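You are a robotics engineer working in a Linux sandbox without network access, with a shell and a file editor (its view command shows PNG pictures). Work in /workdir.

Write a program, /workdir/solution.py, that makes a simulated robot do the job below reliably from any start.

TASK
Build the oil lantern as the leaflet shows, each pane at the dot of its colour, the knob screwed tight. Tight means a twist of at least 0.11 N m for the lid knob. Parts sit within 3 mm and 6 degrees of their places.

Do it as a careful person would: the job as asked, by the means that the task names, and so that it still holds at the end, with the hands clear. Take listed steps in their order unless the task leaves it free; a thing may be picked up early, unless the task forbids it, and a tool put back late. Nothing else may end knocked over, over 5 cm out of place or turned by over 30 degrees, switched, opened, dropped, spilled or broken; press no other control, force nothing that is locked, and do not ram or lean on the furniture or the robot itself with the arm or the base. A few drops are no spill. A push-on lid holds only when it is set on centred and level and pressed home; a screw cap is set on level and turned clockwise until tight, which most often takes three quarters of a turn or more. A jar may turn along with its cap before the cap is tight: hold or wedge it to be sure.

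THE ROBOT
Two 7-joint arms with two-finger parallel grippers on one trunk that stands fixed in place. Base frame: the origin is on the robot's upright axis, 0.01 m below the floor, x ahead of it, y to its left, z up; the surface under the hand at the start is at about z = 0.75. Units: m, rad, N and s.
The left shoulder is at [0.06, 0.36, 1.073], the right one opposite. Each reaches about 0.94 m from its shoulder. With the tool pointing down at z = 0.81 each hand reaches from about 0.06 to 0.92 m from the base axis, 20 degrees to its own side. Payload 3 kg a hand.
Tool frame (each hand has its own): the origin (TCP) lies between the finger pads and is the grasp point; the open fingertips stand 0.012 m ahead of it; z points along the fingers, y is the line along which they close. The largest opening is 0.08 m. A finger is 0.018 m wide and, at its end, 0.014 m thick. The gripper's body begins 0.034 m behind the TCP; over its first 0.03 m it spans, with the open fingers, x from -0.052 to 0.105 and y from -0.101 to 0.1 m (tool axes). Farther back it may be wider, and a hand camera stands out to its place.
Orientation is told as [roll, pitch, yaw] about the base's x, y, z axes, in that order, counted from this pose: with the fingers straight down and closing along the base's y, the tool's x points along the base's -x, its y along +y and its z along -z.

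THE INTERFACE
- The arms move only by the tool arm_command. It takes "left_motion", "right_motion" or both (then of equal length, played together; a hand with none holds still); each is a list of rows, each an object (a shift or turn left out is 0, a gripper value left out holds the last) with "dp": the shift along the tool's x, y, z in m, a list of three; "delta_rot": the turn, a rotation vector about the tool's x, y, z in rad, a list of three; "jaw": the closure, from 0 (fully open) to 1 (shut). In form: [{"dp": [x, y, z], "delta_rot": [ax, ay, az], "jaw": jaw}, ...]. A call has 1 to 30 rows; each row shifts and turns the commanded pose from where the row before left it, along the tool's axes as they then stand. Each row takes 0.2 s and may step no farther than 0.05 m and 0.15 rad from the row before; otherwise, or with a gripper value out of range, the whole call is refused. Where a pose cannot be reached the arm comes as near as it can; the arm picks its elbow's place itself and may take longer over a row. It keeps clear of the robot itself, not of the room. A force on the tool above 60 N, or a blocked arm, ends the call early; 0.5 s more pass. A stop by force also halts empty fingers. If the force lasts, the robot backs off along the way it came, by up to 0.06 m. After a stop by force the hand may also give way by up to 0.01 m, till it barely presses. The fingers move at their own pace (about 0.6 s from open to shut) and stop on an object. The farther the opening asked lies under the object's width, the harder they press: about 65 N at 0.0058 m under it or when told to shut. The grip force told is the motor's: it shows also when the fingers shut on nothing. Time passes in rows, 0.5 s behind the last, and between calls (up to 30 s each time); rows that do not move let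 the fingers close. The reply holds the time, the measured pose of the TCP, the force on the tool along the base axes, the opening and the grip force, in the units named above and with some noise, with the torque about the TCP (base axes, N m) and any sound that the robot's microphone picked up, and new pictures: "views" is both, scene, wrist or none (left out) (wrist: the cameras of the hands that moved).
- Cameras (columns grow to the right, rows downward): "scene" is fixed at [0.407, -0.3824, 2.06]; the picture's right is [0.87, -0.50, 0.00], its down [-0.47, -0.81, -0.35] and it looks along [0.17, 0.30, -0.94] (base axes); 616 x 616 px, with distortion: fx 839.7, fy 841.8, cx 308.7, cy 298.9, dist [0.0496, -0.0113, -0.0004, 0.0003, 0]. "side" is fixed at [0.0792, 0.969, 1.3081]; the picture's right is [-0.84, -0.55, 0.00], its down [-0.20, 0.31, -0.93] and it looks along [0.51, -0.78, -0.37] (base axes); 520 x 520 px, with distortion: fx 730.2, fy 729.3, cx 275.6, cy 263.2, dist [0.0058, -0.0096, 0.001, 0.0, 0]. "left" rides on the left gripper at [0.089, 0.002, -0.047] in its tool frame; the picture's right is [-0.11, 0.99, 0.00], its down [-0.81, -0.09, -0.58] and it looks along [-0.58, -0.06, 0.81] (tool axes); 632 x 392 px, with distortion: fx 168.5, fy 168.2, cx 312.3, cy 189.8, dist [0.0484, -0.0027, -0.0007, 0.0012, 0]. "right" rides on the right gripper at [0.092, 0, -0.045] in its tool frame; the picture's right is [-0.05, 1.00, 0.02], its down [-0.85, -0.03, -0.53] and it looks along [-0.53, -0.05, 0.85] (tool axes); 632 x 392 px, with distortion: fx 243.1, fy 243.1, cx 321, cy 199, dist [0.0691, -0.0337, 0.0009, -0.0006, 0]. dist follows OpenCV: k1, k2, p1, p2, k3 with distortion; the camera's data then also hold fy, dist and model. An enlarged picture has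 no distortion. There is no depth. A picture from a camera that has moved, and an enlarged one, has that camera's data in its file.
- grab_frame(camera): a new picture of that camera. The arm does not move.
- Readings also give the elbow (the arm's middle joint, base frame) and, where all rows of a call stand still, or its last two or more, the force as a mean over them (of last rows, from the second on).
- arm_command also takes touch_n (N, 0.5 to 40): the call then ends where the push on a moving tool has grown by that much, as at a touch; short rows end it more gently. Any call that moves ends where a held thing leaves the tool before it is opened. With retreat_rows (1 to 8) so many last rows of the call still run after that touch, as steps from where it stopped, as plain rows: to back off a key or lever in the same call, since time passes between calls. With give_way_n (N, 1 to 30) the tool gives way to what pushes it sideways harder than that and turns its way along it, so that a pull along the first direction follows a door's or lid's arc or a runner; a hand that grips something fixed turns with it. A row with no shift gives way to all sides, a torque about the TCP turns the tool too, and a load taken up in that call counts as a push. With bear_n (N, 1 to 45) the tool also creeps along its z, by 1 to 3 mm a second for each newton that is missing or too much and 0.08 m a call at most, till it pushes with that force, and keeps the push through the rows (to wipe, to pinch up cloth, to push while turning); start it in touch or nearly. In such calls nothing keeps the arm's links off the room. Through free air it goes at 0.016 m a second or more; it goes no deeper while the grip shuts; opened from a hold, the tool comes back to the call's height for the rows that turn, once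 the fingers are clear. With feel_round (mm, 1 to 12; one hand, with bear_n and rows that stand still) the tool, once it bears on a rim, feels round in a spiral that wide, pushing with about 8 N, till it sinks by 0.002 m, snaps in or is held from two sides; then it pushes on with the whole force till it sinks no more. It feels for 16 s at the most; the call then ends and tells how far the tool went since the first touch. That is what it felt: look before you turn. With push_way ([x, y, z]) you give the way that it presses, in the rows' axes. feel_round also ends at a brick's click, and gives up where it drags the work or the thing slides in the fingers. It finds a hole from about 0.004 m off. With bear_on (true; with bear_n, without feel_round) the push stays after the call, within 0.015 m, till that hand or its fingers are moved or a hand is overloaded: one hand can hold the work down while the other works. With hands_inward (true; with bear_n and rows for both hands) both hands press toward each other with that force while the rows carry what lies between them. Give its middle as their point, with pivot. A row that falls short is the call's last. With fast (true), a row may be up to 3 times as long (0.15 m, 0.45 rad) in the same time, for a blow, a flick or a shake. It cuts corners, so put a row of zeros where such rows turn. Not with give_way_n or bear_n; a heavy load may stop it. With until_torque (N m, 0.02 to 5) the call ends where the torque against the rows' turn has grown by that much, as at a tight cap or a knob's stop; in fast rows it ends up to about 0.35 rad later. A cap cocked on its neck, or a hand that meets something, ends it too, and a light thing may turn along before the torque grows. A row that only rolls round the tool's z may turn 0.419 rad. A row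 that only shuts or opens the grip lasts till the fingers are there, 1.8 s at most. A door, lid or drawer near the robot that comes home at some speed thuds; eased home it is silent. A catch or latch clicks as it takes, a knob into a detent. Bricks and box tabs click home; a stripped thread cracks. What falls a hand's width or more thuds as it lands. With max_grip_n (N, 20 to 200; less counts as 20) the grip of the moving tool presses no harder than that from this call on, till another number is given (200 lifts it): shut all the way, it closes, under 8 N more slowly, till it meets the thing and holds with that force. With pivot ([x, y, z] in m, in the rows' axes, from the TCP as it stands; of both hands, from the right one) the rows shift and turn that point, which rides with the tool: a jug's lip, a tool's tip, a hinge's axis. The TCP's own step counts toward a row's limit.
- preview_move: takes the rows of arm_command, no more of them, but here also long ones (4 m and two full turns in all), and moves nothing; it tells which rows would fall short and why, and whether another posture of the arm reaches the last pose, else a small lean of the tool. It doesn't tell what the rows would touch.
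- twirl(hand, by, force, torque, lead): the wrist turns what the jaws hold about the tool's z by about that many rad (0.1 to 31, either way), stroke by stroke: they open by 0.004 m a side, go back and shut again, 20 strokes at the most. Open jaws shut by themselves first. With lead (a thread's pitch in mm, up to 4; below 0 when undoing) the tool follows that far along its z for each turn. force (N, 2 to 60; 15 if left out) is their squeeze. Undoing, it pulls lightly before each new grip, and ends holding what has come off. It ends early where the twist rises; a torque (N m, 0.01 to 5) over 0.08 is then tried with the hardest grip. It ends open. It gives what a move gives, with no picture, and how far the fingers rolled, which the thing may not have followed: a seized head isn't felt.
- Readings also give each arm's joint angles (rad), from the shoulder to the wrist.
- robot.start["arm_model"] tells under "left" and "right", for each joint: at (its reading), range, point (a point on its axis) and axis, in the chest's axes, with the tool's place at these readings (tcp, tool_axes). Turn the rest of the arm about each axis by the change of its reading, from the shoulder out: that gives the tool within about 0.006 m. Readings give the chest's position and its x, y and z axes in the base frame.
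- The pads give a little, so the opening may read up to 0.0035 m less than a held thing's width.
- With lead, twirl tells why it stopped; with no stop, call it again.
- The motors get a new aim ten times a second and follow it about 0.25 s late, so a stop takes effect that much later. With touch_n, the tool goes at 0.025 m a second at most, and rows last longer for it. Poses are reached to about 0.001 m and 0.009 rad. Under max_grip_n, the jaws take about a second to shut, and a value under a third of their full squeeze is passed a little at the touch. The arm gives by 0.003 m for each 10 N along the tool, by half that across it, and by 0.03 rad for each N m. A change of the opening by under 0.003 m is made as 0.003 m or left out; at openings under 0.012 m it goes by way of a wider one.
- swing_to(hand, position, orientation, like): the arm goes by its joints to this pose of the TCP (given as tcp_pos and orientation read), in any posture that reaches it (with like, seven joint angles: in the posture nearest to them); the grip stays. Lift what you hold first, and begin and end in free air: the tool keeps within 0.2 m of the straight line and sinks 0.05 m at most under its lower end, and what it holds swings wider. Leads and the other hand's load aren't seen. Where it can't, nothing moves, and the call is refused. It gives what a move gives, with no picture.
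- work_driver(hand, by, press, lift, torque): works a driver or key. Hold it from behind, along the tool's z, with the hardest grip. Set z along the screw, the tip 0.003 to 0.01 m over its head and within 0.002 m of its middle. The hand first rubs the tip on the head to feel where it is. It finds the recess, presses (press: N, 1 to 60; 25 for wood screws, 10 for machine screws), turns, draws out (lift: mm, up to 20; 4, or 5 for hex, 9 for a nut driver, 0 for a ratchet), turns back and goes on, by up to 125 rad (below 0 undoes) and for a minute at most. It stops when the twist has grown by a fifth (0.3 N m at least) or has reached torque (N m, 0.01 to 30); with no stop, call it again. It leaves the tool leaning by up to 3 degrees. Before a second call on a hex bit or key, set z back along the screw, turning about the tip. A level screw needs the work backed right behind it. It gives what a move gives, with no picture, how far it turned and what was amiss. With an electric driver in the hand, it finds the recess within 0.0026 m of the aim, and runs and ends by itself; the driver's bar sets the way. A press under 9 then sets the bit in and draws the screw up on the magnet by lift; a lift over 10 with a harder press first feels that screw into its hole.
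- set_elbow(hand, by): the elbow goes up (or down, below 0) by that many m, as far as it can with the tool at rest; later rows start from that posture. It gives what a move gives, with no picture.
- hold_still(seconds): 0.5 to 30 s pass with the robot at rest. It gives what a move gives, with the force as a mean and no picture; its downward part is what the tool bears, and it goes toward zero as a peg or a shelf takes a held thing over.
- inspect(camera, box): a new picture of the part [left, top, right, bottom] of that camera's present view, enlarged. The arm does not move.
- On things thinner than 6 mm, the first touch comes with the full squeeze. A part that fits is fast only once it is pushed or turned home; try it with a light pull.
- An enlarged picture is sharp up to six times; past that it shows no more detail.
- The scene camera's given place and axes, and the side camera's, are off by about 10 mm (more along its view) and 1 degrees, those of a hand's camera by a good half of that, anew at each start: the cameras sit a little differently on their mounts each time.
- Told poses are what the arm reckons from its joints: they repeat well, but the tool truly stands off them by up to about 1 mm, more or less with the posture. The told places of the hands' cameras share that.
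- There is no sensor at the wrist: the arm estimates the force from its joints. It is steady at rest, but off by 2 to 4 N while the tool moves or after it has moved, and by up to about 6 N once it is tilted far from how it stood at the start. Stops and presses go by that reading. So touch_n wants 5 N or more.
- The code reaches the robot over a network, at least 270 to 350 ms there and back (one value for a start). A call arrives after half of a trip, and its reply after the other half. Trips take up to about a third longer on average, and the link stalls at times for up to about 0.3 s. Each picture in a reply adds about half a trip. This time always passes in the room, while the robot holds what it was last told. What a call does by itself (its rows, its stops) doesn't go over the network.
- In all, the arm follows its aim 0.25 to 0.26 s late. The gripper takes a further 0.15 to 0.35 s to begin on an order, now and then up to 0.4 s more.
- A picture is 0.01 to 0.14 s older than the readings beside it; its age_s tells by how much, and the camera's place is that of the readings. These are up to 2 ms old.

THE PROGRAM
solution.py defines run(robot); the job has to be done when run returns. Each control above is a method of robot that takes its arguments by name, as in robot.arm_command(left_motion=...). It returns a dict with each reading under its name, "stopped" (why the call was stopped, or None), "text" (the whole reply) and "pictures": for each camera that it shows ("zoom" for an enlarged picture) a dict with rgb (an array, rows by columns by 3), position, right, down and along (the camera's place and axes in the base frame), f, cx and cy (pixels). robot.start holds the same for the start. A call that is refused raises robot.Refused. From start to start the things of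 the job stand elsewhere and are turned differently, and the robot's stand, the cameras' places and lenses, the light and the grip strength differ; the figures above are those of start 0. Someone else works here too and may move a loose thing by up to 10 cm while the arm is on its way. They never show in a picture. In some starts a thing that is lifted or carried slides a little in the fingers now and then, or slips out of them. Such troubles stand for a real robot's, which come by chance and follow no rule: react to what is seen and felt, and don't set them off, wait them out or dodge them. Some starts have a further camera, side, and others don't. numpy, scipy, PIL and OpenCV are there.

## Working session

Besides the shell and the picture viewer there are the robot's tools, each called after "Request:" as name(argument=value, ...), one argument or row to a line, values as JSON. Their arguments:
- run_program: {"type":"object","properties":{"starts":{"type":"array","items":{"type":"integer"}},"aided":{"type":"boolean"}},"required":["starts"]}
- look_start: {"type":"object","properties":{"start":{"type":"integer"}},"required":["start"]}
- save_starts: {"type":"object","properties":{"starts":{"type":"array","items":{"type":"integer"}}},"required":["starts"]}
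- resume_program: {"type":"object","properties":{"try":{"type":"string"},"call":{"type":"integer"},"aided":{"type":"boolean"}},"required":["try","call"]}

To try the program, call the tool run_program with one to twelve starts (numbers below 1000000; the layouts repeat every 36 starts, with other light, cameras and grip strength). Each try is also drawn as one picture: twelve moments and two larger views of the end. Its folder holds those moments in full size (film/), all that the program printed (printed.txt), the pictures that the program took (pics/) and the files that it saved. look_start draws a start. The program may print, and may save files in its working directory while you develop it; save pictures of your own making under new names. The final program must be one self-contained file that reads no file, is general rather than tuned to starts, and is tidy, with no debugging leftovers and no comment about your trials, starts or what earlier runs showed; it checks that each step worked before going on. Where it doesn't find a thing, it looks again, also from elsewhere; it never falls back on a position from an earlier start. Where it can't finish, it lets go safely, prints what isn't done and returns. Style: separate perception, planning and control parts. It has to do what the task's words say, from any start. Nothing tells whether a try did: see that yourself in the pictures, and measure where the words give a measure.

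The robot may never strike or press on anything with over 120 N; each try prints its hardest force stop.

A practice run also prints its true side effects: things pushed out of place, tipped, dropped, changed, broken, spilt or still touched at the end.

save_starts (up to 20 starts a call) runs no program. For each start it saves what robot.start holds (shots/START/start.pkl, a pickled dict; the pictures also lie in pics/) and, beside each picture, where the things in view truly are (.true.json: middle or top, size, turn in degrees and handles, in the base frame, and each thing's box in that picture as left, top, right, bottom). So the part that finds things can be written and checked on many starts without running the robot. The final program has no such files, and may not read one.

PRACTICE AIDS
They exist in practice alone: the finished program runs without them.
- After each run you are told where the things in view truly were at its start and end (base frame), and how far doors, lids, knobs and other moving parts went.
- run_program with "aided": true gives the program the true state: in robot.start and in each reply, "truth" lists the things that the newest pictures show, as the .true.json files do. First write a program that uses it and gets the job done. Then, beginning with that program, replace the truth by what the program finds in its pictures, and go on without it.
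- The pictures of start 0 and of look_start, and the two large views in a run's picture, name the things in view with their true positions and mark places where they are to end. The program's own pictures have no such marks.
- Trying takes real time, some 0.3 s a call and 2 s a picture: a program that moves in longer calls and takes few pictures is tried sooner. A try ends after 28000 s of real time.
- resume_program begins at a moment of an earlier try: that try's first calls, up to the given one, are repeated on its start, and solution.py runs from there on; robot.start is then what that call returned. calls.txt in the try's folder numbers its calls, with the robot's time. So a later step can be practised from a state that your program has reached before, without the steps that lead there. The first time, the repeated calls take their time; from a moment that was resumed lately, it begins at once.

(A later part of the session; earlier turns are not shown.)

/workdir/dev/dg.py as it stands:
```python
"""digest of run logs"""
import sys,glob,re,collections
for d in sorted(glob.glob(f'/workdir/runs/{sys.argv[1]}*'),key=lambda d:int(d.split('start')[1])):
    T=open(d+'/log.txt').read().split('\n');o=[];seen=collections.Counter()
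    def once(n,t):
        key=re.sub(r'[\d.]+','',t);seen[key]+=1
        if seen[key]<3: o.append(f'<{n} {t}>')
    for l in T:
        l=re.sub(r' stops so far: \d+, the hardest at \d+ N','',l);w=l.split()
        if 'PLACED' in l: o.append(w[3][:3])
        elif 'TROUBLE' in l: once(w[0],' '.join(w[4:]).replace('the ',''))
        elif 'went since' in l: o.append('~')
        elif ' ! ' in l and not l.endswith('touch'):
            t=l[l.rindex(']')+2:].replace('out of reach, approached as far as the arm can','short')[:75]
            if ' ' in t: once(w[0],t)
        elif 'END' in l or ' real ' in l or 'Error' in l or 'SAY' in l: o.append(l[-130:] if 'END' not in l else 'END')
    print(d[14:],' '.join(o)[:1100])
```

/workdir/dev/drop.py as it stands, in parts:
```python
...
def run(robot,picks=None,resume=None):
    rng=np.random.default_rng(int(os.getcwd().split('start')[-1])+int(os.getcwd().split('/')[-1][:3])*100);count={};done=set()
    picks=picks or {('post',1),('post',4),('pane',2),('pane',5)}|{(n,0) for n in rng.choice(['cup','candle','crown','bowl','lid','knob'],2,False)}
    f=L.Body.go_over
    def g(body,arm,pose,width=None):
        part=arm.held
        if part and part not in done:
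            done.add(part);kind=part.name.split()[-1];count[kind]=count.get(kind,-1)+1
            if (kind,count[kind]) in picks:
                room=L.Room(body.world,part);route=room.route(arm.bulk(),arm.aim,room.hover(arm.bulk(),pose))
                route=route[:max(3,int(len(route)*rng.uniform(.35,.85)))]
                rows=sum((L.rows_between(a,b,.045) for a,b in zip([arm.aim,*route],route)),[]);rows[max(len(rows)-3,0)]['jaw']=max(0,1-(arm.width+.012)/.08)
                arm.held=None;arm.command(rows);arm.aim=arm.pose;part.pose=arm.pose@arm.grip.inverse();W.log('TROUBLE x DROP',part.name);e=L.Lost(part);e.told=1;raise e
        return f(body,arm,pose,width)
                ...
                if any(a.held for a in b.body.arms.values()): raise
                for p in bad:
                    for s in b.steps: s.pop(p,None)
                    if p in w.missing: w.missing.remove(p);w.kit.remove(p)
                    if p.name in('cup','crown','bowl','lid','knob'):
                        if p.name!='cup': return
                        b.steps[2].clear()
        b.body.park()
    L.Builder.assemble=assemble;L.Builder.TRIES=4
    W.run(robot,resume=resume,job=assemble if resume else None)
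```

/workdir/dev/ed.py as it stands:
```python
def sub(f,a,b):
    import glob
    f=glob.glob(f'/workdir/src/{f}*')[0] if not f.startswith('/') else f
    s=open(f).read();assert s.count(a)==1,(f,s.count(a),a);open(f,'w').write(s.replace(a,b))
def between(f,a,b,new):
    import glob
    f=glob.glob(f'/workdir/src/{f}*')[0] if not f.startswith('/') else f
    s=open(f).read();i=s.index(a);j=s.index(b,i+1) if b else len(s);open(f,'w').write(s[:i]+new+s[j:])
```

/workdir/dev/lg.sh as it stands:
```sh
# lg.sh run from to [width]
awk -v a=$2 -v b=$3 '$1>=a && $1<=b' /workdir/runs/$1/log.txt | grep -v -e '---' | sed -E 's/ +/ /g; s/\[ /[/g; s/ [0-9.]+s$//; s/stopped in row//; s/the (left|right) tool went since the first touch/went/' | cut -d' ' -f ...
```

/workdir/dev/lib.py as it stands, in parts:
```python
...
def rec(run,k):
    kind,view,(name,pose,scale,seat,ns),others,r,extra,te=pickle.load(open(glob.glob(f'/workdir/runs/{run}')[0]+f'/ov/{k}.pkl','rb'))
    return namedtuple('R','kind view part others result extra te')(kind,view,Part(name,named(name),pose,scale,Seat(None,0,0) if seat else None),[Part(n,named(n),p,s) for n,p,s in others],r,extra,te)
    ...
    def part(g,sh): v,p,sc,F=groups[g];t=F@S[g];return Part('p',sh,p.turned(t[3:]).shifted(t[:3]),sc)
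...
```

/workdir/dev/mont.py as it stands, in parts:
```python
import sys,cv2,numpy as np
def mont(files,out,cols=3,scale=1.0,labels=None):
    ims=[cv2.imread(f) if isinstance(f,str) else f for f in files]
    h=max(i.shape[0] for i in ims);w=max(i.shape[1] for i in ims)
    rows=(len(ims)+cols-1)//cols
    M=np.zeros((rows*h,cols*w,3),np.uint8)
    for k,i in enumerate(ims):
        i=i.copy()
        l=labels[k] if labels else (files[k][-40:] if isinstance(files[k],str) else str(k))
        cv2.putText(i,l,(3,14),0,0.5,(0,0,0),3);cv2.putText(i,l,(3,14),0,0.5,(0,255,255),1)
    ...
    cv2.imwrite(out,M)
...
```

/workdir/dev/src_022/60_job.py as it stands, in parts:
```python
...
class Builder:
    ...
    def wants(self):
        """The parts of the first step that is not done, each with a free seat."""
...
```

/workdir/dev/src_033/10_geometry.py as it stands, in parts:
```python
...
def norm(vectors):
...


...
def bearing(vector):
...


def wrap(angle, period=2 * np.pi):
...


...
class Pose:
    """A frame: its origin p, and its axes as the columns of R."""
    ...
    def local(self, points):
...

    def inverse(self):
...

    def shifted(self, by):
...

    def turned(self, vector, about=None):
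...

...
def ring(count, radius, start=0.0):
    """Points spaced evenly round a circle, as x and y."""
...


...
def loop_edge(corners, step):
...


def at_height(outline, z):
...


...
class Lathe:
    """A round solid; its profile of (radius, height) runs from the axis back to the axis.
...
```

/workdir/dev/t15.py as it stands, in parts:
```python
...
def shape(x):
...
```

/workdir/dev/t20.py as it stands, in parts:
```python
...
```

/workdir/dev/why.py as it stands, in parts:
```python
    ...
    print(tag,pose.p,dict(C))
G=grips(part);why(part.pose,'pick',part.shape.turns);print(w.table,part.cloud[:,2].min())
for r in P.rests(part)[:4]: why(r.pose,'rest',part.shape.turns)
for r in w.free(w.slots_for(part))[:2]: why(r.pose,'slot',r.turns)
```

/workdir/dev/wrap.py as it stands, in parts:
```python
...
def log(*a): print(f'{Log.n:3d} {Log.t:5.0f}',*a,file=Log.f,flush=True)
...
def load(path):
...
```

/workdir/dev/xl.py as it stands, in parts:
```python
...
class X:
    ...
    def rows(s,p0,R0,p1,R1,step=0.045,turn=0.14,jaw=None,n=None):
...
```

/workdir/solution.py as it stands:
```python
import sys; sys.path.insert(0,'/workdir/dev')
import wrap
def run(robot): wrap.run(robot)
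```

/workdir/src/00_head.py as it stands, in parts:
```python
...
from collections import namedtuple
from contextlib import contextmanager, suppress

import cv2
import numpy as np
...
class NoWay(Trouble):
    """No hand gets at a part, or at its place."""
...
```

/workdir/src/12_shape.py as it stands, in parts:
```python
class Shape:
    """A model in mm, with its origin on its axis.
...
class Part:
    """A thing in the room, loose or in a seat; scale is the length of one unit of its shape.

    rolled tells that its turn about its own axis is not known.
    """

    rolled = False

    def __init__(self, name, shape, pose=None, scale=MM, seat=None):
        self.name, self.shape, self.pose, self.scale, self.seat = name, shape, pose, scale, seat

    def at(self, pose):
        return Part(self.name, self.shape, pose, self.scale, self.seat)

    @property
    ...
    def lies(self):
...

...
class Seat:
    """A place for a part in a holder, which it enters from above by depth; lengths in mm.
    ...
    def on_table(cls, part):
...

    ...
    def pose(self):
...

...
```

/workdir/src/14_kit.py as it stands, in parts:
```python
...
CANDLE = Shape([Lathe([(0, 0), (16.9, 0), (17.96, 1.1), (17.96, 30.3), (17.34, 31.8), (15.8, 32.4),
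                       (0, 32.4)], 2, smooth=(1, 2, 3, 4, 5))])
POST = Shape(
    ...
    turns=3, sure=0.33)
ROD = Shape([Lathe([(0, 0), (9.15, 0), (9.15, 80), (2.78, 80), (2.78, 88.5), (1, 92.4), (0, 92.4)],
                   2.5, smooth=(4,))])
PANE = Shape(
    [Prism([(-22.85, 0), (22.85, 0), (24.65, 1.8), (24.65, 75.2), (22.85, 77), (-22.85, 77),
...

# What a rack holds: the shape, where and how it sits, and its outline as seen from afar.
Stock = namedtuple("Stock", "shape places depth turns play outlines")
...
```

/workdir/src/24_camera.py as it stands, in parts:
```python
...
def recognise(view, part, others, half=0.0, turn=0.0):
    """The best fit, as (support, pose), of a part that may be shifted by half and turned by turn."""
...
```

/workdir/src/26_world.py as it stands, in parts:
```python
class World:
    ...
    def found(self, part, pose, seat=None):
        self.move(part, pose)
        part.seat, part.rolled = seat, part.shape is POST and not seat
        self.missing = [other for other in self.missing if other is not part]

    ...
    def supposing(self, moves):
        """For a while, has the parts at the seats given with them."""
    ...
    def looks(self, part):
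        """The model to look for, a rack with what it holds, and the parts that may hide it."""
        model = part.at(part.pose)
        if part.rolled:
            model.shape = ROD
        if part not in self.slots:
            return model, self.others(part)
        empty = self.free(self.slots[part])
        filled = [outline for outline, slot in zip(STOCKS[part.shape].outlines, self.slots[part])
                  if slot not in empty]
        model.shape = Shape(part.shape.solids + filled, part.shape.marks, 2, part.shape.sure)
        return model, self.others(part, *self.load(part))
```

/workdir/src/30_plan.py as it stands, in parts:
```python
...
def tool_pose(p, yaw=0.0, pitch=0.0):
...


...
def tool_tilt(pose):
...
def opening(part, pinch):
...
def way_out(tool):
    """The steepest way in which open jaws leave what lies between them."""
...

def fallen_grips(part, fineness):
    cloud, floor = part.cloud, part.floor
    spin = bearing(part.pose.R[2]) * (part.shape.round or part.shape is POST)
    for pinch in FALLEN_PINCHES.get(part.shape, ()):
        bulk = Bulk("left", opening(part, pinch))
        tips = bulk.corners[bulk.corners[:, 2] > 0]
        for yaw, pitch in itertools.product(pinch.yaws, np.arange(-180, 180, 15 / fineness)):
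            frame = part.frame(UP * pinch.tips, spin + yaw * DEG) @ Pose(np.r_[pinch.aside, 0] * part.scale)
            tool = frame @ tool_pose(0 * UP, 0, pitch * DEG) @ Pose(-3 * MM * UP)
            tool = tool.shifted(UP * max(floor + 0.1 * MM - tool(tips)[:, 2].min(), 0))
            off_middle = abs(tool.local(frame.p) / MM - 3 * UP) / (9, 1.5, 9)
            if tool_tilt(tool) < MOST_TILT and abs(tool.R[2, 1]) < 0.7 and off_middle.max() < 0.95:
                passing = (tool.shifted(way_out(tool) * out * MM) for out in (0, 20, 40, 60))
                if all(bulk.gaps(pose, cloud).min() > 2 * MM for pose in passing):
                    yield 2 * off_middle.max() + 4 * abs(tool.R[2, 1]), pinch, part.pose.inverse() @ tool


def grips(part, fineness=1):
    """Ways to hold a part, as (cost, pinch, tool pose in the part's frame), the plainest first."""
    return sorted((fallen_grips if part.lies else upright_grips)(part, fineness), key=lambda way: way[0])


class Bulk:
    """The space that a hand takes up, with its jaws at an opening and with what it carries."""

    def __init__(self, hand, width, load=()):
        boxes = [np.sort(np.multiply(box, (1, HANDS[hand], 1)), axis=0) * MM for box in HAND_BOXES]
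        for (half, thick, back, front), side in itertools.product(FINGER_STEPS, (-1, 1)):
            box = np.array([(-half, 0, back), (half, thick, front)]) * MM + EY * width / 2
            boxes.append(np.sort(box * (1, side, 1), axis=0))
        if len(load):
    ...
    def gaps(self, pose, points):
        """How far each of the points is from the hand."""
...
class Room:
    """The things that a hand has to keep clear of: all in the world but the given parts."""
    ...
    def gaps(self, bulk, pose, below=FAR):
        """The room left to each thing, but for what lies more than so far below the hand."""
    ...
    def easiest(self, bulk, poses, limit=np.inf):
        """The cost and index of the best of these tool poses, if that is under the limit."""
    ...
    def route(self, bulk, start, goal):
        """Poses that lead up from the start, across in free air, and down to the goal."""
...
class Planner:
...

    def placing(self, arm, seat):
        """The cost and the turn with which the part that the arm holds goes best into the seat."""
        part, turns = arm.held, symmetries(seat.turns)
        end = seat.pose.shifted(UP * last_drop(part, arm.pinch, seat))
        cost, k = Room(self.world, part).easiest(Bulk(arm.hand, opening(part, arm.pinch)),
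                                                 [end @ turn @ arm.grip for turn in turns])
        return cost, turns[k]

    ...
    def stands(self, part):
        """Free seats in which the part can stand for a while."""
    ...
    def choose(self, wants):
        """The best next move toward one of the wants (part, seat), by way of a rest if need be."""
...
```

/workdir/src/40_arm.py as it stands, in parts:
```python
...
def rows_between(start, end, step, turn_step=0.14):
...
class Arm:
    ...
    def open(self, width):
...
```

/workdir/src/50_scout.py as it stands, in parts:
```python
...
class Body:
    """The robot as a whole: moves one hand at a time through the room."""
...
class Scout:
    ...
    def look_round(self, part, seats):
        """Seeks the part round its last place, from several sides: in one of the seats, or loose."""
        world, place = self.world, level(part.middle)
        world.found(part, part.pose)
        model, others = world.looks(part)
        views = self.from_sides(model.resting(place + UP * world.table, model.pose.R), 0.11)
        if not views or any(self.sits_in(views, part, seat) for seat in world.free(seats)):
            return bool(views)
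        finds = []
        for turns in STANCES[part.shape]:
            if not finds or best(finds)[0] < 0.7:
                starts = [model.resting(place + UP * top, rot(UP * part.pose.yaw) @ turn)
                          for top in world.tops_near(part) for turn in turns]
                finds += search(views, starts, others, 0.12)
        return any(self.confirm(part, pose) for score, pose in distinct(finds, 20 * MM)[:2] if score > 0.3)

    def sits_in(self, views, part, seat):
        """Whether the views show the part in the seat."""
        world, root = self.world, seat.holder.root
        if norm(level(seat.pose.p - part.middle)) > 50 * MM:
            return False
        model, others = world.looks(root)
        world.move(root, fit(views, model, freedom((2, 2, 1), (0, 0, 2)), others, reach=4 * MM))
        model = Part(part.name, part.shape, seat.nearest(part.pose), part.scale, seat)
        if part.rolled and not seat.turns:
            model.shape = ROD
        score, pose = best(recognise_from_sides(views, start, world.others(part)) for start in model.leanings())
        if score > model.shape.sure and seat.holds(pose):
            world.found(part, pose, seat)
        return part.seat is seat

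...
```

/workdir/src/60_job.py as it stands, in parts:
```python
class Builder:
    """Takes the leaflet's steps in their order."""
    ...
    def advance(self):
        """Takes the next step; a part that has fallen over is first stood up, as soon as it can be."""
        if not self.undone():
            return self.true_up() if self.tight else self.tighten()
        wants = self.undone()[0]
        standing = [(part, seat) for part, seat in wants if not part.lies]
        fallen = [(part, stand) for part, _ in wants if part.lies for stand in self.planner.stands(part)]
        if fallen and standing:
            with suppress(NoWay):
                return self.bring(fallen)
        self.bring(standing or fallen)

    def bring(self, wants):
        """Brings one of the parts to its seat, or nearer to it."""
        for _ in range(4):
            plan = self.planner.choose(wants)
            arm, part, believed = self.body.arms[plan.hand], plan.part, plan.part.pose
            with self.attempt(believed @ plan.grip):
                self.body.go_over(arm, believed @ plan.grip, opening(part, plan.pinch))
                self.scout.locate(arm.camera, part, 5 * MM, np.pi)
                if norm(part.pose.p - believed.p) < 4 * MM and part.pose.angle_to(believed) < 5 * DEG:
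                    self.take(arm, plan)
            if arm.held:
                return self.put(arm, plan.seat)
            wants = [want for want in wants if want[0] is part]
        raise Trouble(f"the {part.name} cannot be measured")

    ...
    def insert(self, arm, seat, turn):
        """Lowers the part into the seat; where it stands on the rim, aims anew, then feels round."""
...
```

View /workdir/view/a.png

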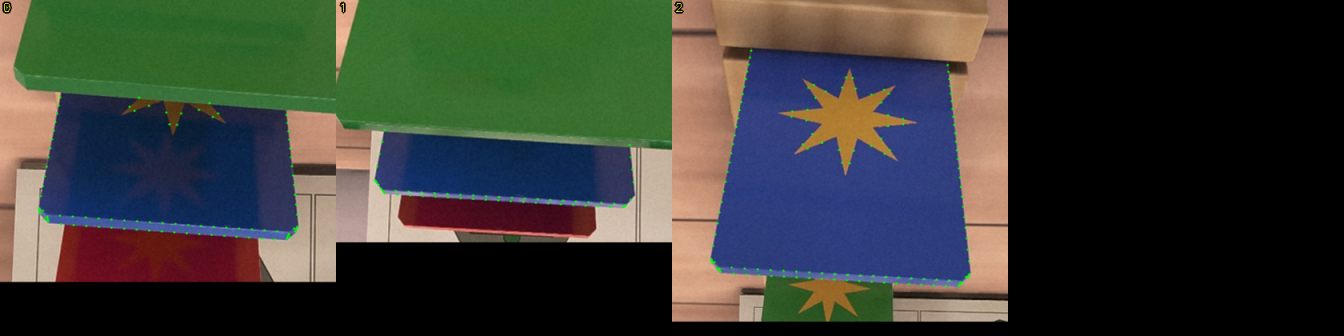

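```bash
cd /workdir/dev && python - <<'E'
from ed import *
sub('12','    rolled tells that its turn about its own axis is not known.','    astray tells that it was last found out of any seat.')
sub('12','    rolled = False','    astray = False')
between('14','ROD = Shape(','PANE = Shape(','')
sub('14',"""                       (0, 32.4)], 2, smooth=(1, 2, 3, 4, 5))])""","""                       (0, 32.4)], 2, smooth=(1, 2, 3, 4, 5))])""")
sub('14',"# What a rack holds:","""# Models for parts that are astray: a post of unknown roll, a pane with its star, the candle with its wick.
ROD = Shape([Lathe([(0, -TENON), (5, -TENON), (5, 0), (9, 0), (9, 80), (2.78, 80), (2.78, 88.5), (1, 92.4),
                    (0, 92.4)], 2.5, smooth=(2, 3, 4, 6))], sure=0.33)
STAR = ring(16, 1) * np.tile((16.2, 6.35), 8)[:, None] + (0, PANE_HEIGHT / 2)
ASTRAY = {
    POST: ROD,
    PANE: Shape(PANE.solids, [loop_edge(at_height(STAR, y)[:, [0, 2, 1]], 4) for y in (-1.4, 1.4)], turns=2),
    CANDLE: Shape(CANDLE.solids + [Lathe([(0, 32.4), (0.7, 32.4), (0.7, 39), (0, 39)], 0.7, smooth=(1, 2))]),
}

# What a rack holds:""")
sub('26',"part.seat, part.rolled = seat, part.shape is POST and not seat","part.seat, part.astray = seat, not seat")
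sub('26',"""        if part.rolled:
            model.shape = ROD
""","""        if part.astray:
            model.shape = ASTRAY.get(part.shape, part.shape)
""")
sub('50',"if part.rolled and not seat.turns:","if part.shape is POST and not seat.turns:")
E
python t20.py
cat > res.sh <<'E'
# res.sh [run call]...   (resume point chosen by start number)
python - "$@" <<'F'
import sys
a=sys.argv[1:];R={r.split('start')[1]:(r,int(c)) for r,c in zip(a[::2],a[1::2])}
open('/workdir/solution.py','w').write(f"""import sys,os; sys.path.insert(0,'/workdir/dev')
import wrap
def run(robot): wrap.run(robot,resume={R}.get(os.getcwd().split('start')[-1]))
""")
F
E
sh res.sh 033_start40 371 033_start54 431; cat ../solution.py
cat > t22.py <<'E'
from lib import *
import re
for run in ('033_start36','033_start55','033_start47','033_start37','033_start40','033_start54'):
    ks=[int(m) for m in re.findall(r'#(\d+) see candle 0.[5789]',open(f'/workdir/runs/{run}/log.txt').read())]
    o=[]
    for k in ks[:3]:
        r=rec(run,k);p=r.part;p.shape=ASTRAY[CANDLE];s,q=recognise(r.view,p,r.others,*r.extra['args'])
        o.append((round(float(r.result[0]),2),round(float(s),2),round(float(norm(q.p-r.result[1].p)/MM),2)))
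    print(o)
E
python t22.py
```

```text
post [0.664 0.085 0.893]
2 3 [(np.float64(0.53), 91), (np.float64(0.34), 93), (np.float64(0.39), 91), (np.float64(0.39), 89), (np.float64(0.36), 91), (np.float64(0.25), 89), (np.float64(0.35), 90), (np.float64(0.25), 90)]
10 14 [(np.float64(0.27), 74), (np.float64(0.3), 75), (np.float64(0.28), 74), (np.float64(0.24), 73), (np.float64(0.29), 81), (np.float64(0.3), 78), (np.float64(0.31), 61), (np.float64(0.18), 46), (np.float64(0.24), 74), (np.float64(0.14), 46), (np.float64(0.23), 61), (np.float64(0.28), 77)]
0.5341800197824615 [0.694 0.05  0.747] 90.53703536410192 -0.0014305544481677535
purple pane [ 0.787 -0.198  0.867]
2 2 [(np.float64(0.23), 90), (np.float64(0.23), 90), (np.float64(0.28), 89), (np.float64(0.28), 91), (np.float64(0.37), 91), (np.float64(0.37), 89), (np.float64(0.4), 88), (np.float64(0.4), 92)]
20 24 [(np.float64(0.27), 29), (np.float64(0.55), 22), (np.float64(0.6), 21), (np.float64(0.25), 60), (np.float64(0.24), 16), (np.float64(0.17), 88), (np.float64(0.23), 59), (np.float64(0.16), 58), (np.float64(0.2), 13), (np.float64(0.14), 90), (np.float64(0.2), 78), (np.float64(0.25), 16)]
0.5983394285213203 [ 0.785 -0.207  0.75 ] 21.026331686075235 0.01824653023616407
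import sys,os; sys.path.insert(0,'/workdir/dev')
import wrap
def run(robot): wrap.run(robot,resume={'40': ('033_start40', 371), '54': ('033_start54', 431)}.get(os.getcwd().split('start')[-1]))
[(0.76, 0.69, 0.02), (0.92, 0.85, 0.05), (0.9, 0.83, 0.04)]
[(0.93, 0.81, 0.01), (0.96, 0.87, 0.02), (0.92, 0.85, 0.02)]
[(0.99, 0.81, 0.03), (0.98, 0.75, 0.0), (0.93, 0.81, 0.01)]
[(0.86, 0.74, 0.07), (0.88, 0.79, 0.02), (0.9, 0.84, 0.13)]
[(0.98, 0.81, 0.01), (0.98, 0.85, 0.02), (0.96, 0.85, 0.17)]
[(0.93, 0.78, 0.01), (0.97, 0.87, 0.03), (0.87, 0.8, 0.21)]
```

```bash
cd /workdir/dev && python - <<'E'
from ed import *
sub('12','    astray tells that it was last found out of any seat.','    astray tells that it was lost and has not been in a seat since.')
sub('26',"part.seat, part.astray = seat, not seat","part.seat, part.astray = seat, part.astray and not seat")
sub('50',"""        world.found(part, part.pose)
        model, others = world.looks(part)
        views""","""        part.seat, part.astray = None, True
        model, others = world.looks(part)
        views""")
E
grep -n "missing" ../src/*.py | cut -c1-150
```

```text
../src/26_world.py:20:        self.missing = [self.base, self.crown, self.post_rack, self.pane_rack, self.lid, self.cup,
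../src/26_world.py:22:        self.kit = self.missing + self.posts + self.panes
../src/26_world.py:29:            if part.root in self.missing:
../src/26_world.py:35:                if part.pose and part.root not in self.missing and part not in parts]
../src/26_world.py:71:        self.missing = [other for other in self.missing if other is not part]
../src/50_scout.py:125:        """Seeks the things that are missing, after a check on where the other loose ones are."""
../src/50_scout.py:127:        if not world.missing:
../src/50_scout.py:136:                        world.missing.append(part)
../src/50_scout.py:139:                    if part in world.missing:
../src/50_scout.py:141:            if not world.missing:
../src/50_scout.py:143:        self.doubted.update(world.missing)
../src/50_scout.py:144:        self.ruled_out[world.missing[0]].clear()
../src/50_scout.py:145:        raise Trouble(f"the {world.missing[0].name} is not to be seen")
../src/50_scout.py:234:            self.world.missing.append(part)
../src/60_job.py:71:        """Puts down what a hand still holds, and finds what is lost or missing."""
```

Request:
resume_program(
  try="033_start40",
  call=371,
  aided=true,
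)

```text
start 40: the program ran to its end; ended at 747 s after 11 calls; force stops 0; side effects: none; picture: runs/034_start40/film.png
truly, at the start (base frame, m): grooved post middle [0.64, 0.15, 0.798], turned -158.0 degrees; grooved post middle [0.63, 0.102, 0.798], turned -31.0 degrees; grooved post middle [0.686, 0.141, 0.798], turned 62.0 degrees; grooved post middle [0.676, 0.093, 0.798], turned 169.0 degrees; grooved post middle [0.732, 0.132, 0.798], turned -171.0 degrees; grooved post middle [0.722, 0.084, 0.798], turned 84.0 degrees; red pane middle [0.623, -0.267, 0.783], turned -127.0 degrees; orange pane middle [0.569, -0.227, 0.783], turned -127.0 degrees; yellow pane middle [0.516, -0.187, 0.783], turned 53.0 degrees; green pane middle [0.542, -0.207, 0.783], turned -127.0 degrees; blue pane middle [0.596, -0.247, 0.783], turned -127.0 degrees; purple pane middle [0.65, -0.287, 0.783], turned 53.0 degrees; drip dish middle [0.801, 0.047, 0.746], turned -101.0 degrees; candle cup middle [0.685, 0.204, 0.75], turned 24.0 degrees; votive candle middle [0.8, -0.356, 0.755], turned 47.0 degrees; lantern crown middle [0.497, -0.344, 0.744], turned -115.0 degrees
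truly, at the end (base frame, m): grooved post middle [0.693, -0.11, 0.795], turned -34.0 degrees; grooved post middle [0.697, -0.052, 0.795], turned 26.0 degrees; grooved post middle [0.726, 0.027, 0.748], turned 53.0 degrees; grooved post middle [0.65, -0.02, 0.795], turned -153.0 degrees; grooved post middle [0.598, -0.045, 0.795], turned 146.0 degrees; grooved post middle [0.641, -0.135, 0.795], turned 26.0 degrees; red pane middle [0.623, -0.267, 0.783], turned -127.0 degrees; orange pane middle [0.569, -0.227, 0.783], turned -127.0 degrees; yellow pane middle [0.516, -0.187, 0.783], turned 53.0 degrees; green pane middle [0.542, -0.207, 0.783], turned -127.0 degrees; blue pane middle [0.596, -0.247, 0.783], turned -127.0 degrees; purple pane middle [0.65, -0.287, 0.783], turned 53.0 degrees; drip dish middle [0.646, -0.077, 0.757], turned 120.0 degrees; candle cup middle [0.646, -0.076, 0.765], turned -26.0 degrees; votive candle middle [0.646, -0.077, 0.774], turned 147.0 degrees; lantern crown middle [0.497, -0.344, 0.744], turned -115.0 degrees
```

Request:
resume_program(
  try="033_start54",
  call=431,
  aided=true,
)

```text
start 54: the program ran to its end; ended at 1687 s after 441 calls; force stops 0; side effects: none; picture: runs/035_start54/film.png
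truly, at the start (base frame, m): grooved post middle [0.607, 0.132, 0.79], turned -5.0 degrees; grooved post middle [0.636, 0.093, 0.79], turned -109.0 degrees; grooved post middle [0.645, 0.16, 0.79], turned -21.0 degrees; grooved post middle [0.674, 0.121, 0.79], turned 175.0 degrees; grooved post middle [0.682, 0.187, 0.79], turned 120.0 degrees; grooved post middle [0.711, 0.148, 0.79], turned 22.0 degrees; red pane middle [0.754, -0.197, 0.774], turned 87.0 degrees; orange pane middle [0.687, -0.193, 0.774], turned -93.0 degrees; yellow pane middle [0.721, -0.195, 0.774], turned 87.0 degrees; green pane middle [0.654, -0.191, 0.774], turned 87.0 degrees; blue pane middle [0.821, -0.2, 0.774], turned 87.0 degrees; purple pane middle [0.788, -0.198, 0.774], turned -93.0 degrees; drip dish middle [0.778, -0.401, 0.738], turned -43.0 degrees; candle cup middle [0.85, 0.063, 0.741], turned -117.0 degrees; votive candle middle [0.516, 0.091, 0.747], turned -29.0 degrees; lantern crown middle [0.491, -0.363, 0.735], turned -89.0 degrees
truly, at the end (base frame, m): grooved post middle [0.715, -0.077, 0.786], turned 86.0 degrees; grooved post middle [0.718, -0.019, 0.786], turned -95.0 degrees; grooved post middle [0.663, -0.103, 0.786], turned 26.0 degrees; grooved post middle [0.615, -0.07, 0.786], turned -154.0 degrees; grooved post middle [0.67, 0.013, 0.786], turned 86.0 degrees; grooved post middle [0.618, -0.013, 0.786], turned 147.0 degrees; red pane middle [0.617, -0.042, 0.785], turned 87.0 degrees; orange pane middle [0.639, -0.087, 0.785], turned -33.0 degrees; yellow pane middle [0.689, -0.09, 0.785], turned 28.0 degrees; green pane middle [0.717, -0.048, 0.785], turned 88.0 degrees; blue pane middle [0.694, -0.003, 0.785], turned 147.0 degrees; purple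 pane middle [0.645, 0.0, 0.785], turned 28.0 degrees; drip dish middle [0.666, -0.046, 0.749], turned 58.0 degrees; candle cup middle [0.666, -0.045, 0.756], turned 135.0 degrees; votive candle middle [0.667, -0.044, 0.765], turned -137.0 degrees; lantern crown middle [0.667, -0.045, 0.831], turned -33.0 degrees
```

```bash
cd /workdir/dev && python dg.py 034; python dg.py 035; sh lg.sh 035_start54 431 490 110 | grep -v settle | head -50; grep -e ROUND ../runs/034_start40/log.txt | cut -c1-100; ls ../runs/034_start40/snap; sed -i "s/why(part.pose,'pick',part.shape.turns)/why(part.pose,'pick',1)/; s/why(r.pose,'rest',part.shape.turns)/why(r.pose,'rest',1)/" why.py; python why.py 034_start40 380
```

```text
034_start40 <382 no hand can bring post to its place> <382 no hand can bring post to its place> 382   746 real 928 cpu 905
035_start54 pur red yel ora pur blu cro <633 bowl is not where it was> bow lid kno END 872  1687 real 1570 cpu 64
444 914 #165 side purple pane 0.85 d[-0.2 0.5 1.2] r[0.4 -0. -0.2] true[-0.9 1.2 -0.1]
444 914 #166 side purple pane 0.85 d[-0.2 0.5 1.2] r[0.4 -0. -0.2] true[-0.9 1.2 -0.1]
444 914 #167 side purple pane 0.85 d[-0.2 0.5 1.2] r[0.4 -0. -0.2] true[-0.9 1.2 -0.1]
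444 914 ROUND purple pane True False [0.785 -0.207 0.751] 21 [0.16, 0.12, 0.34, 0.14, 0.3, 0.35, 0.35, 0.3, 0.
444 914 PLAN purple pane right cost 10.7 w49.3 tilt 24 roll 2.1 at [0.785 -0.207 0.751] -> pane rack
447 928 elbow [0.3331, -0.332, 1.2511]
448 928 #168 see purple pane 0.90 d[0.3 -0.9 0. ] r[0. 0. -0.3] true[-0.6 0.2 -0.1]
449 932 reached [-0.6 0.1 -1. ] [-0. 0.3 0.1]
450 932 #169 see purple pane 0.91 d[-0.2 -0.3 -0.1] r[0. 0. 0.3] true[-0.7 -0. -0.2]
453 939 shut purple pane 48.6
456 947 elbow [0.2141, -0.2082, 1.318]
457 948 elbow [0.2141, -0.2082, 1.318]
458 948 #170 see pane rack 0.67 d[-0. -1.1 -0. ] r[-0. 0. -0.1]
459 948 #171 held purple pane 0.89 d[-0.4 -0.5 -0.1] r[0.2 0.3 -0. ] true[-1.5 0.3 -0.4]
460 954 reached [0.6 0. -1.5] [-0.1 0.1 -0.1]
461 954 #172 see pane rack 0.64 d[0.3 -0.6 -0.1] r[0. 0. -0.]
462 954 #173 held purple pane 0.92 d[0.1 -0. 0.1] r[0.1 -0.1 -0. ] true[-1.3 -0.7 -0.2]
464 959 ! right [0.6521, -0.1906, 0.8069] [3.4, 0.5, 2.5] 0.0486  8 (right hand): touch
464 959 touched [0.7 -0.1 21.5] [-0. -0. -0.2]
466 961 #174 see pane rack 0.63 d[-0.2 0. -0.1] r[0. 0. 0.]
467 961 #175 held purple pane 0.92 d[0. 0. 0.1] r[0.1 0. 0. ] true[-1. -0.1 0. ]
469 967 ! right [0.6508, -0.1908, 0.7883] [3.4, 3.9, 2.2] 0.0486  13 (right hand): touch
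469 967 touched [0.2 -0.4 3.1] [0. -0. -0.1]
473 971 #176 see pane rack 0.63 d[0.1 -0.2 -0.1] r[0. -0. -0.]
474 971 #177 see purple pane 0.91 d[-0.3 -0. 0. ] r[0.1 -0. -0.1] true[-1.3 -0.2 -0.4]
474 971 PLACED purple pane [-0.3 -0. 0. ] pane rack
474 971 PLAN red pane right cost 2.0 w2.8 tilt 0 roll 0.5 at [0.753 -0.197 0.735] -> base
476 982 elbow [0.315, -0.259, 1.2499]
477 982 #178 see pane rack 0.70 d[-0.3 1.1 0.5] r[0. -0. 0.]
478 982 #179 see red pane 0.85 d[0.2 0.4 0. ] r[0.1 -0. -0.2] true[-1. 1.2 -0.1]
479 987 reached [0.2 0.3 0.5] [-0.1 -0. 0.2]
480 987 #180 see red pane 0.85 d[0.1 -0.2 -0. ] r[0. -0. -0.1] true[-0.8 0.9 -0.1]
482 991 reached [0.2 -0.2 0.3] [-0.1 -0. 0.3]
483 993 shut red pane 2.2
486 998 #181 see base 0.80 d[0.3 -0.2 -0.2] r[-0. -0. 0.1]
487 998 #182 held red pane 0.60 d[-0.2 0. 0.1] r[-0. 0.1 -0.2] true[-1.1 0.1 -0.1]
488 1001 reached [-0.2 0.7 -0.2] [-0.1 -0.1 0.1]
489 1001 #183 see base 0.82 d[0.2 -0.2 -0.1] r[-0. -0. -0.1]
490 1001 #184 held red pane 0.65 d[-0. -0.1 0. ] r[-0. -0. 0.] true[-0.5 0.4 -0.1]
382   746 ROUND post True False [0.694 0.05  0.748] 90 [0.17, 0.14, 0.36, 0.43, 0.57, 0.44, 0.27, 0.
371.pkl
382.pklTraceback (most recent call last):
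  File "/workdir/dev/why.py", line 3, in <module>
    b,_=W.load(f'/workdir/runs/{sys.argv[1]}/snap/{sys.argv[2]}.pkl');w=b.world;P=b.planner
        ~~~~~~^^^^^^^^^^^^^^^^^^^^^^^^^^^^^^^^^^^^^^^^^^^^^^^^^^^^^^^
  File "/workdir/dev/wrap.py", line 85, in load
    b,k=Old(open(path,'rb')).load()
            ~~~~^^^^^^^^^^^
FileNotFoundError: [Errno 2] No such file or directory: '/workdir/runs/034_start40/snap/380.pkl'
```

```bash
cd /workdir/dev && python why.py 034_start40 382; sh lg.sh 035_start54 628 660 130 | grep -v -e settle -e elbow | head -20
```

```text
pick [0.694 0.05  0.748] {'post rack': 28, 'post': 24, 'posture': 34, 'table': 14}
0.7391338708155325 0.7392342831585978
rest [0.49  0.    0.748] {'ok': 68, 'post': 4, 'table': 28}
rest [0.478 0.028 0.748] {'ok': 72, 'table': 28}
rest [ 0.478 -0.028  0.748] {'ok': 70, 'post': 2, 'table': 28}
rest [0.61  0.32  0.748] {'ok': 39, 'posture': 42, 'table': 19}
slot [0.63  0.101 0.758] {'posture': 2019, 'ok': 219, 'post': 52, 'bowl': 8, 'base': 8, 'post rack': 6, 'table': 88}
slot [0.64  0.149 0.758] {'posture': 2038, 'ok': 259, 'bowl': 8, 'post rack': 6, 'table': 85, 'post': 4}
631 1267 #235 see bowl 0.88 d[0.1 -0.5 0.3] r[-0. -0. 0.]
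632 1273 reached [-0.7 -0.4 -1. ] [-0. -0.1 0.2]
633 1273 #236 see bowl 0.04 d[1.2 4. 0. ] r[0. 0. -0.]
633 1273 TROUBLE advance the bowl is not where it was
646 1318 #237 side bowl 0.81 d[-0. 0.9 0.8] r[1. 0.2 0. ]
646 1318 #238 side bowl 0.81 d[-0. 0.9 0.8] r[1. 0.2 0. ]
646 1318 #239 side bowl 0.81 d[-0. 0.9 0.8] r[1. 0.2 0. ]
646 1318 ROUND bowl True False [0.802 0.094 0.731] 0 [0.73, 0.37, 0.38, 0.2, 0.2, 0.2, 0.2, 0.23, 0.32, 0.37, 0.28, 0.3, 0.81, 0.3
646 1318 PLAN bowl left cost 0.7 w54.1 tilt 8 roll -1.5 at [0.802 0.094 0.731] -> crown
648 1323 #240 see bowl 0.81 d[-0.4 -0.7 -0. ] r[0. -0. -0.]
649 1329 reached [0.2 -0.2 0.4] [0.2 0.1 0. ]
650 1329 #241 see bowl 0.82 d[-0.4 -0. 0.1] r[0. -0. 0.]
652 1333 reached [0.5 -0.1 0.4] [0.2 0.1 0. ]
653 1335 shut bowl 53.4
656 1340 #242 see base 0.84 d[1.1 -0.4 0.1] r[0. 0. -0.1]
657 1340 #243 see crown 0.83 d[-0.1 -0. 0.3] r[0.3 -0.2 0.1] true[0.2 -0.8 1.2]
658 1340 #244 held bowl 0.79 d[0.2 0.3 -0.1] r[0. -0.1 0. ]
659 1344 reached [0.5 0.4 0.4] [0.1 0.3 0.1]
660 1344 #245 see base 0.84 d[0. 0.1 0.1] r[0. 0. -0.2]
```

```bash
cd /workdir/dev && python - <<'E'
from ed import *
sub('00',"from contextlib import contextmanager, suppress\n","from contextlib import contextmanager, suppress\nfrom functools import lru_cache\n")
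between('30','def fallen_grips(','class Bulk:','''def fallen_grips(part, fineness):
    cloud, floor = part.cloud, part.floor
    spin = bearing(part.pose.R[2]) * (part.shape.round or part.shape is POST)
    for pinch in FALLEN_PINCHES.get(part.shape, ()):
        bulk = Bulk("left", opening(part, pinch))
        tips = bulk.corners[bulk.corners[:, 2] > 0]
        for yaw, pitch in itertools.product(pinch.yaws, np.arange(-180, 180, 15 / fineness)):
            frame = part.frame(UP * pinch.tips, spin + yaw * DEG) @ Pose(np.r_[pinch.aside, 0] * part.scale)
            tool = frame @ tool_pose(0 * UP, 0, pitch * DEG) @ Pose(-3 * MM * UP)
            tool = tool.shifted(UP * max(floor + 0.1 * MM - tool(tips)[:, 2].min(), 0))
            off_middle = abs(tool.local(frame.p) / MM - 3 * UP) / (9, 1.5, 9)
            if tool_tilt(tool) < MOST_TILT and abs(tool.R[2, 1]) < 0.7 and off_middle.max() < 0.95:
                passing = (tool.shifted(way_out(tool) * out * MM) for out in (0, 20, 40, 60))
                if all(bulk.gaps(pose, cloud).min() > 2 * MM for pose in passing):
                    yield 2 * off_middle.max() + 4 * abs(tool.R[2, 1]), pinch, part.pose.inverse() @ tool


@lru_cache(maxsize=64)
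def grips_by_stance(shape, scale, up, fineness):
    part = Part("", shape, Pose(R=rot(EY * -np.arccos(up[2])) @ rot(UP * -bearing(np.array(up)))), scale)
    return sorted((fallen_grips if part.lies else upright_grips)(part, fineness), key=lambda way: way[0])


def grips(part, fineness=1):
    """Ways to hold a part, as (cost, pinch, tool pose in the part's frame), the plainest first."""
    return grips_by_stance(part.shape, part.scale, tuple(part.pose.R[2].round(4)), fineness)


''')
sub('30','''    def placing(self, arm, seat):''','''    def graspable(self, part):
        """Whether any hand gets at the part as it lies."""
        room = Room(self.world, part)
        return any(room.easiest(Bulk(hand, opening(part, pinch)), [part.pose @ grip])[0] < np.inf
                   for (_, pinch, grip), hand in itertools.product(grips(part, 3), HANDS))

    def placing(self, arm, seat):''')
between('60','''        fallen = [(part, stand) for''','''    def bring(''','''        for part in (part for part, _ in wants if part.lies):
            with suppress(NoWay):
                return self.stand_up(part)
        if not standing:
            raise NoWay(f"no hand gets at the fallen {wants[0][0].name}")
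        self.bring(standing)

    def stand_up(self, part):
        if not self.planner.graspable(part):
            raise NoWay
        self.bring([(part, stand) for stand in self.planner.stands(part)])

''')
between('/workdir/dev/drop.py',"    picks=picks or","    f=L.Body.go_over","""    picks=picks or {(n,int(k)) for n in('post','pane') for k in rng.choice(6,3,False)}|{(n,0) for n in rng.choice(['dish','cup','candle','crown','bowl','lid','knob'],3,False)}
""")
between('/workdir/dev/drop.py',"                route=route[:max(3","                arm.held=None","""                rows=sum((L.rows_between(a,b,.045) for a,b in zip([arm.aim,*route],route)),[]);k=int((rng.uniform(1,4.5)-2.3)/.2)
                if k<0: rows=[{},{},{}]+rows
                rows[min(max(k,0),len(rows)-1)]['jaw']=max(0,1-(arm.width+.008)/.08);rows=rows[:max(k,0)+4]
""")
sub('/workdir/dev/drop.py',"W.log('TROUBLE x DROP',part.name)","W.log('TROUBLE x DROP',part.name,'row',k)")
E
cat > t23.py <<'E'
from lib import *
import wrap as W
b,_=W.load('/workdir/runs/034_start40/snap/382.pkl');w=b.world;P=b.planner
part=[p for p in w.kit if p.lies][0]
t=time.time();print(P.graspable(part),len(grips(part,3)),time.time()-t)
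for yaw in range(-60,61,15):
    q=part.at(part.pose.turned(UP*yaw*DEG,part.middle))
    with w.supposing([(part,Seat.on_table(q))]):
        t=time.time();g=P.graspable(part)
        if g: p=P.choose([(part,s) for s in P.stands(part)]);print(yaw,p.cost,p.seat.holder.name,time.time()-t)
E
python t23.py
cat > /workdir/solution.py <<'E'
import sys; sys.path.insert(0,'/workdir/dev')
import drop
def run(robot): drop.run(robot)
E
```

```text
False 150 1.2216823101043701
-60 13.003788773953257 table 9.915432214736938
-45 13.310786903015575 table 10.36819076538086
-30 17.912137819179677 table 72.13557457923889
30 13.865350573601855 table 13.868886947631836
45 16.06735633602294 table 21.231853008270264
60 13.644042433642328 table 13.336475372314453
```

```bash
cd /workdir/dev && python - <<'E'
from ed import *
sub('/workdir/dev/drop.py',"L.Builder.TRIES=4","L.Builder.TRIES=4;L.Builder.tighten=lambda b:setattr(b,'finished',True)")
sub('/workdir/dev/drop.py',"fails<4","fails<8")
E
```

```text
(no output)
```

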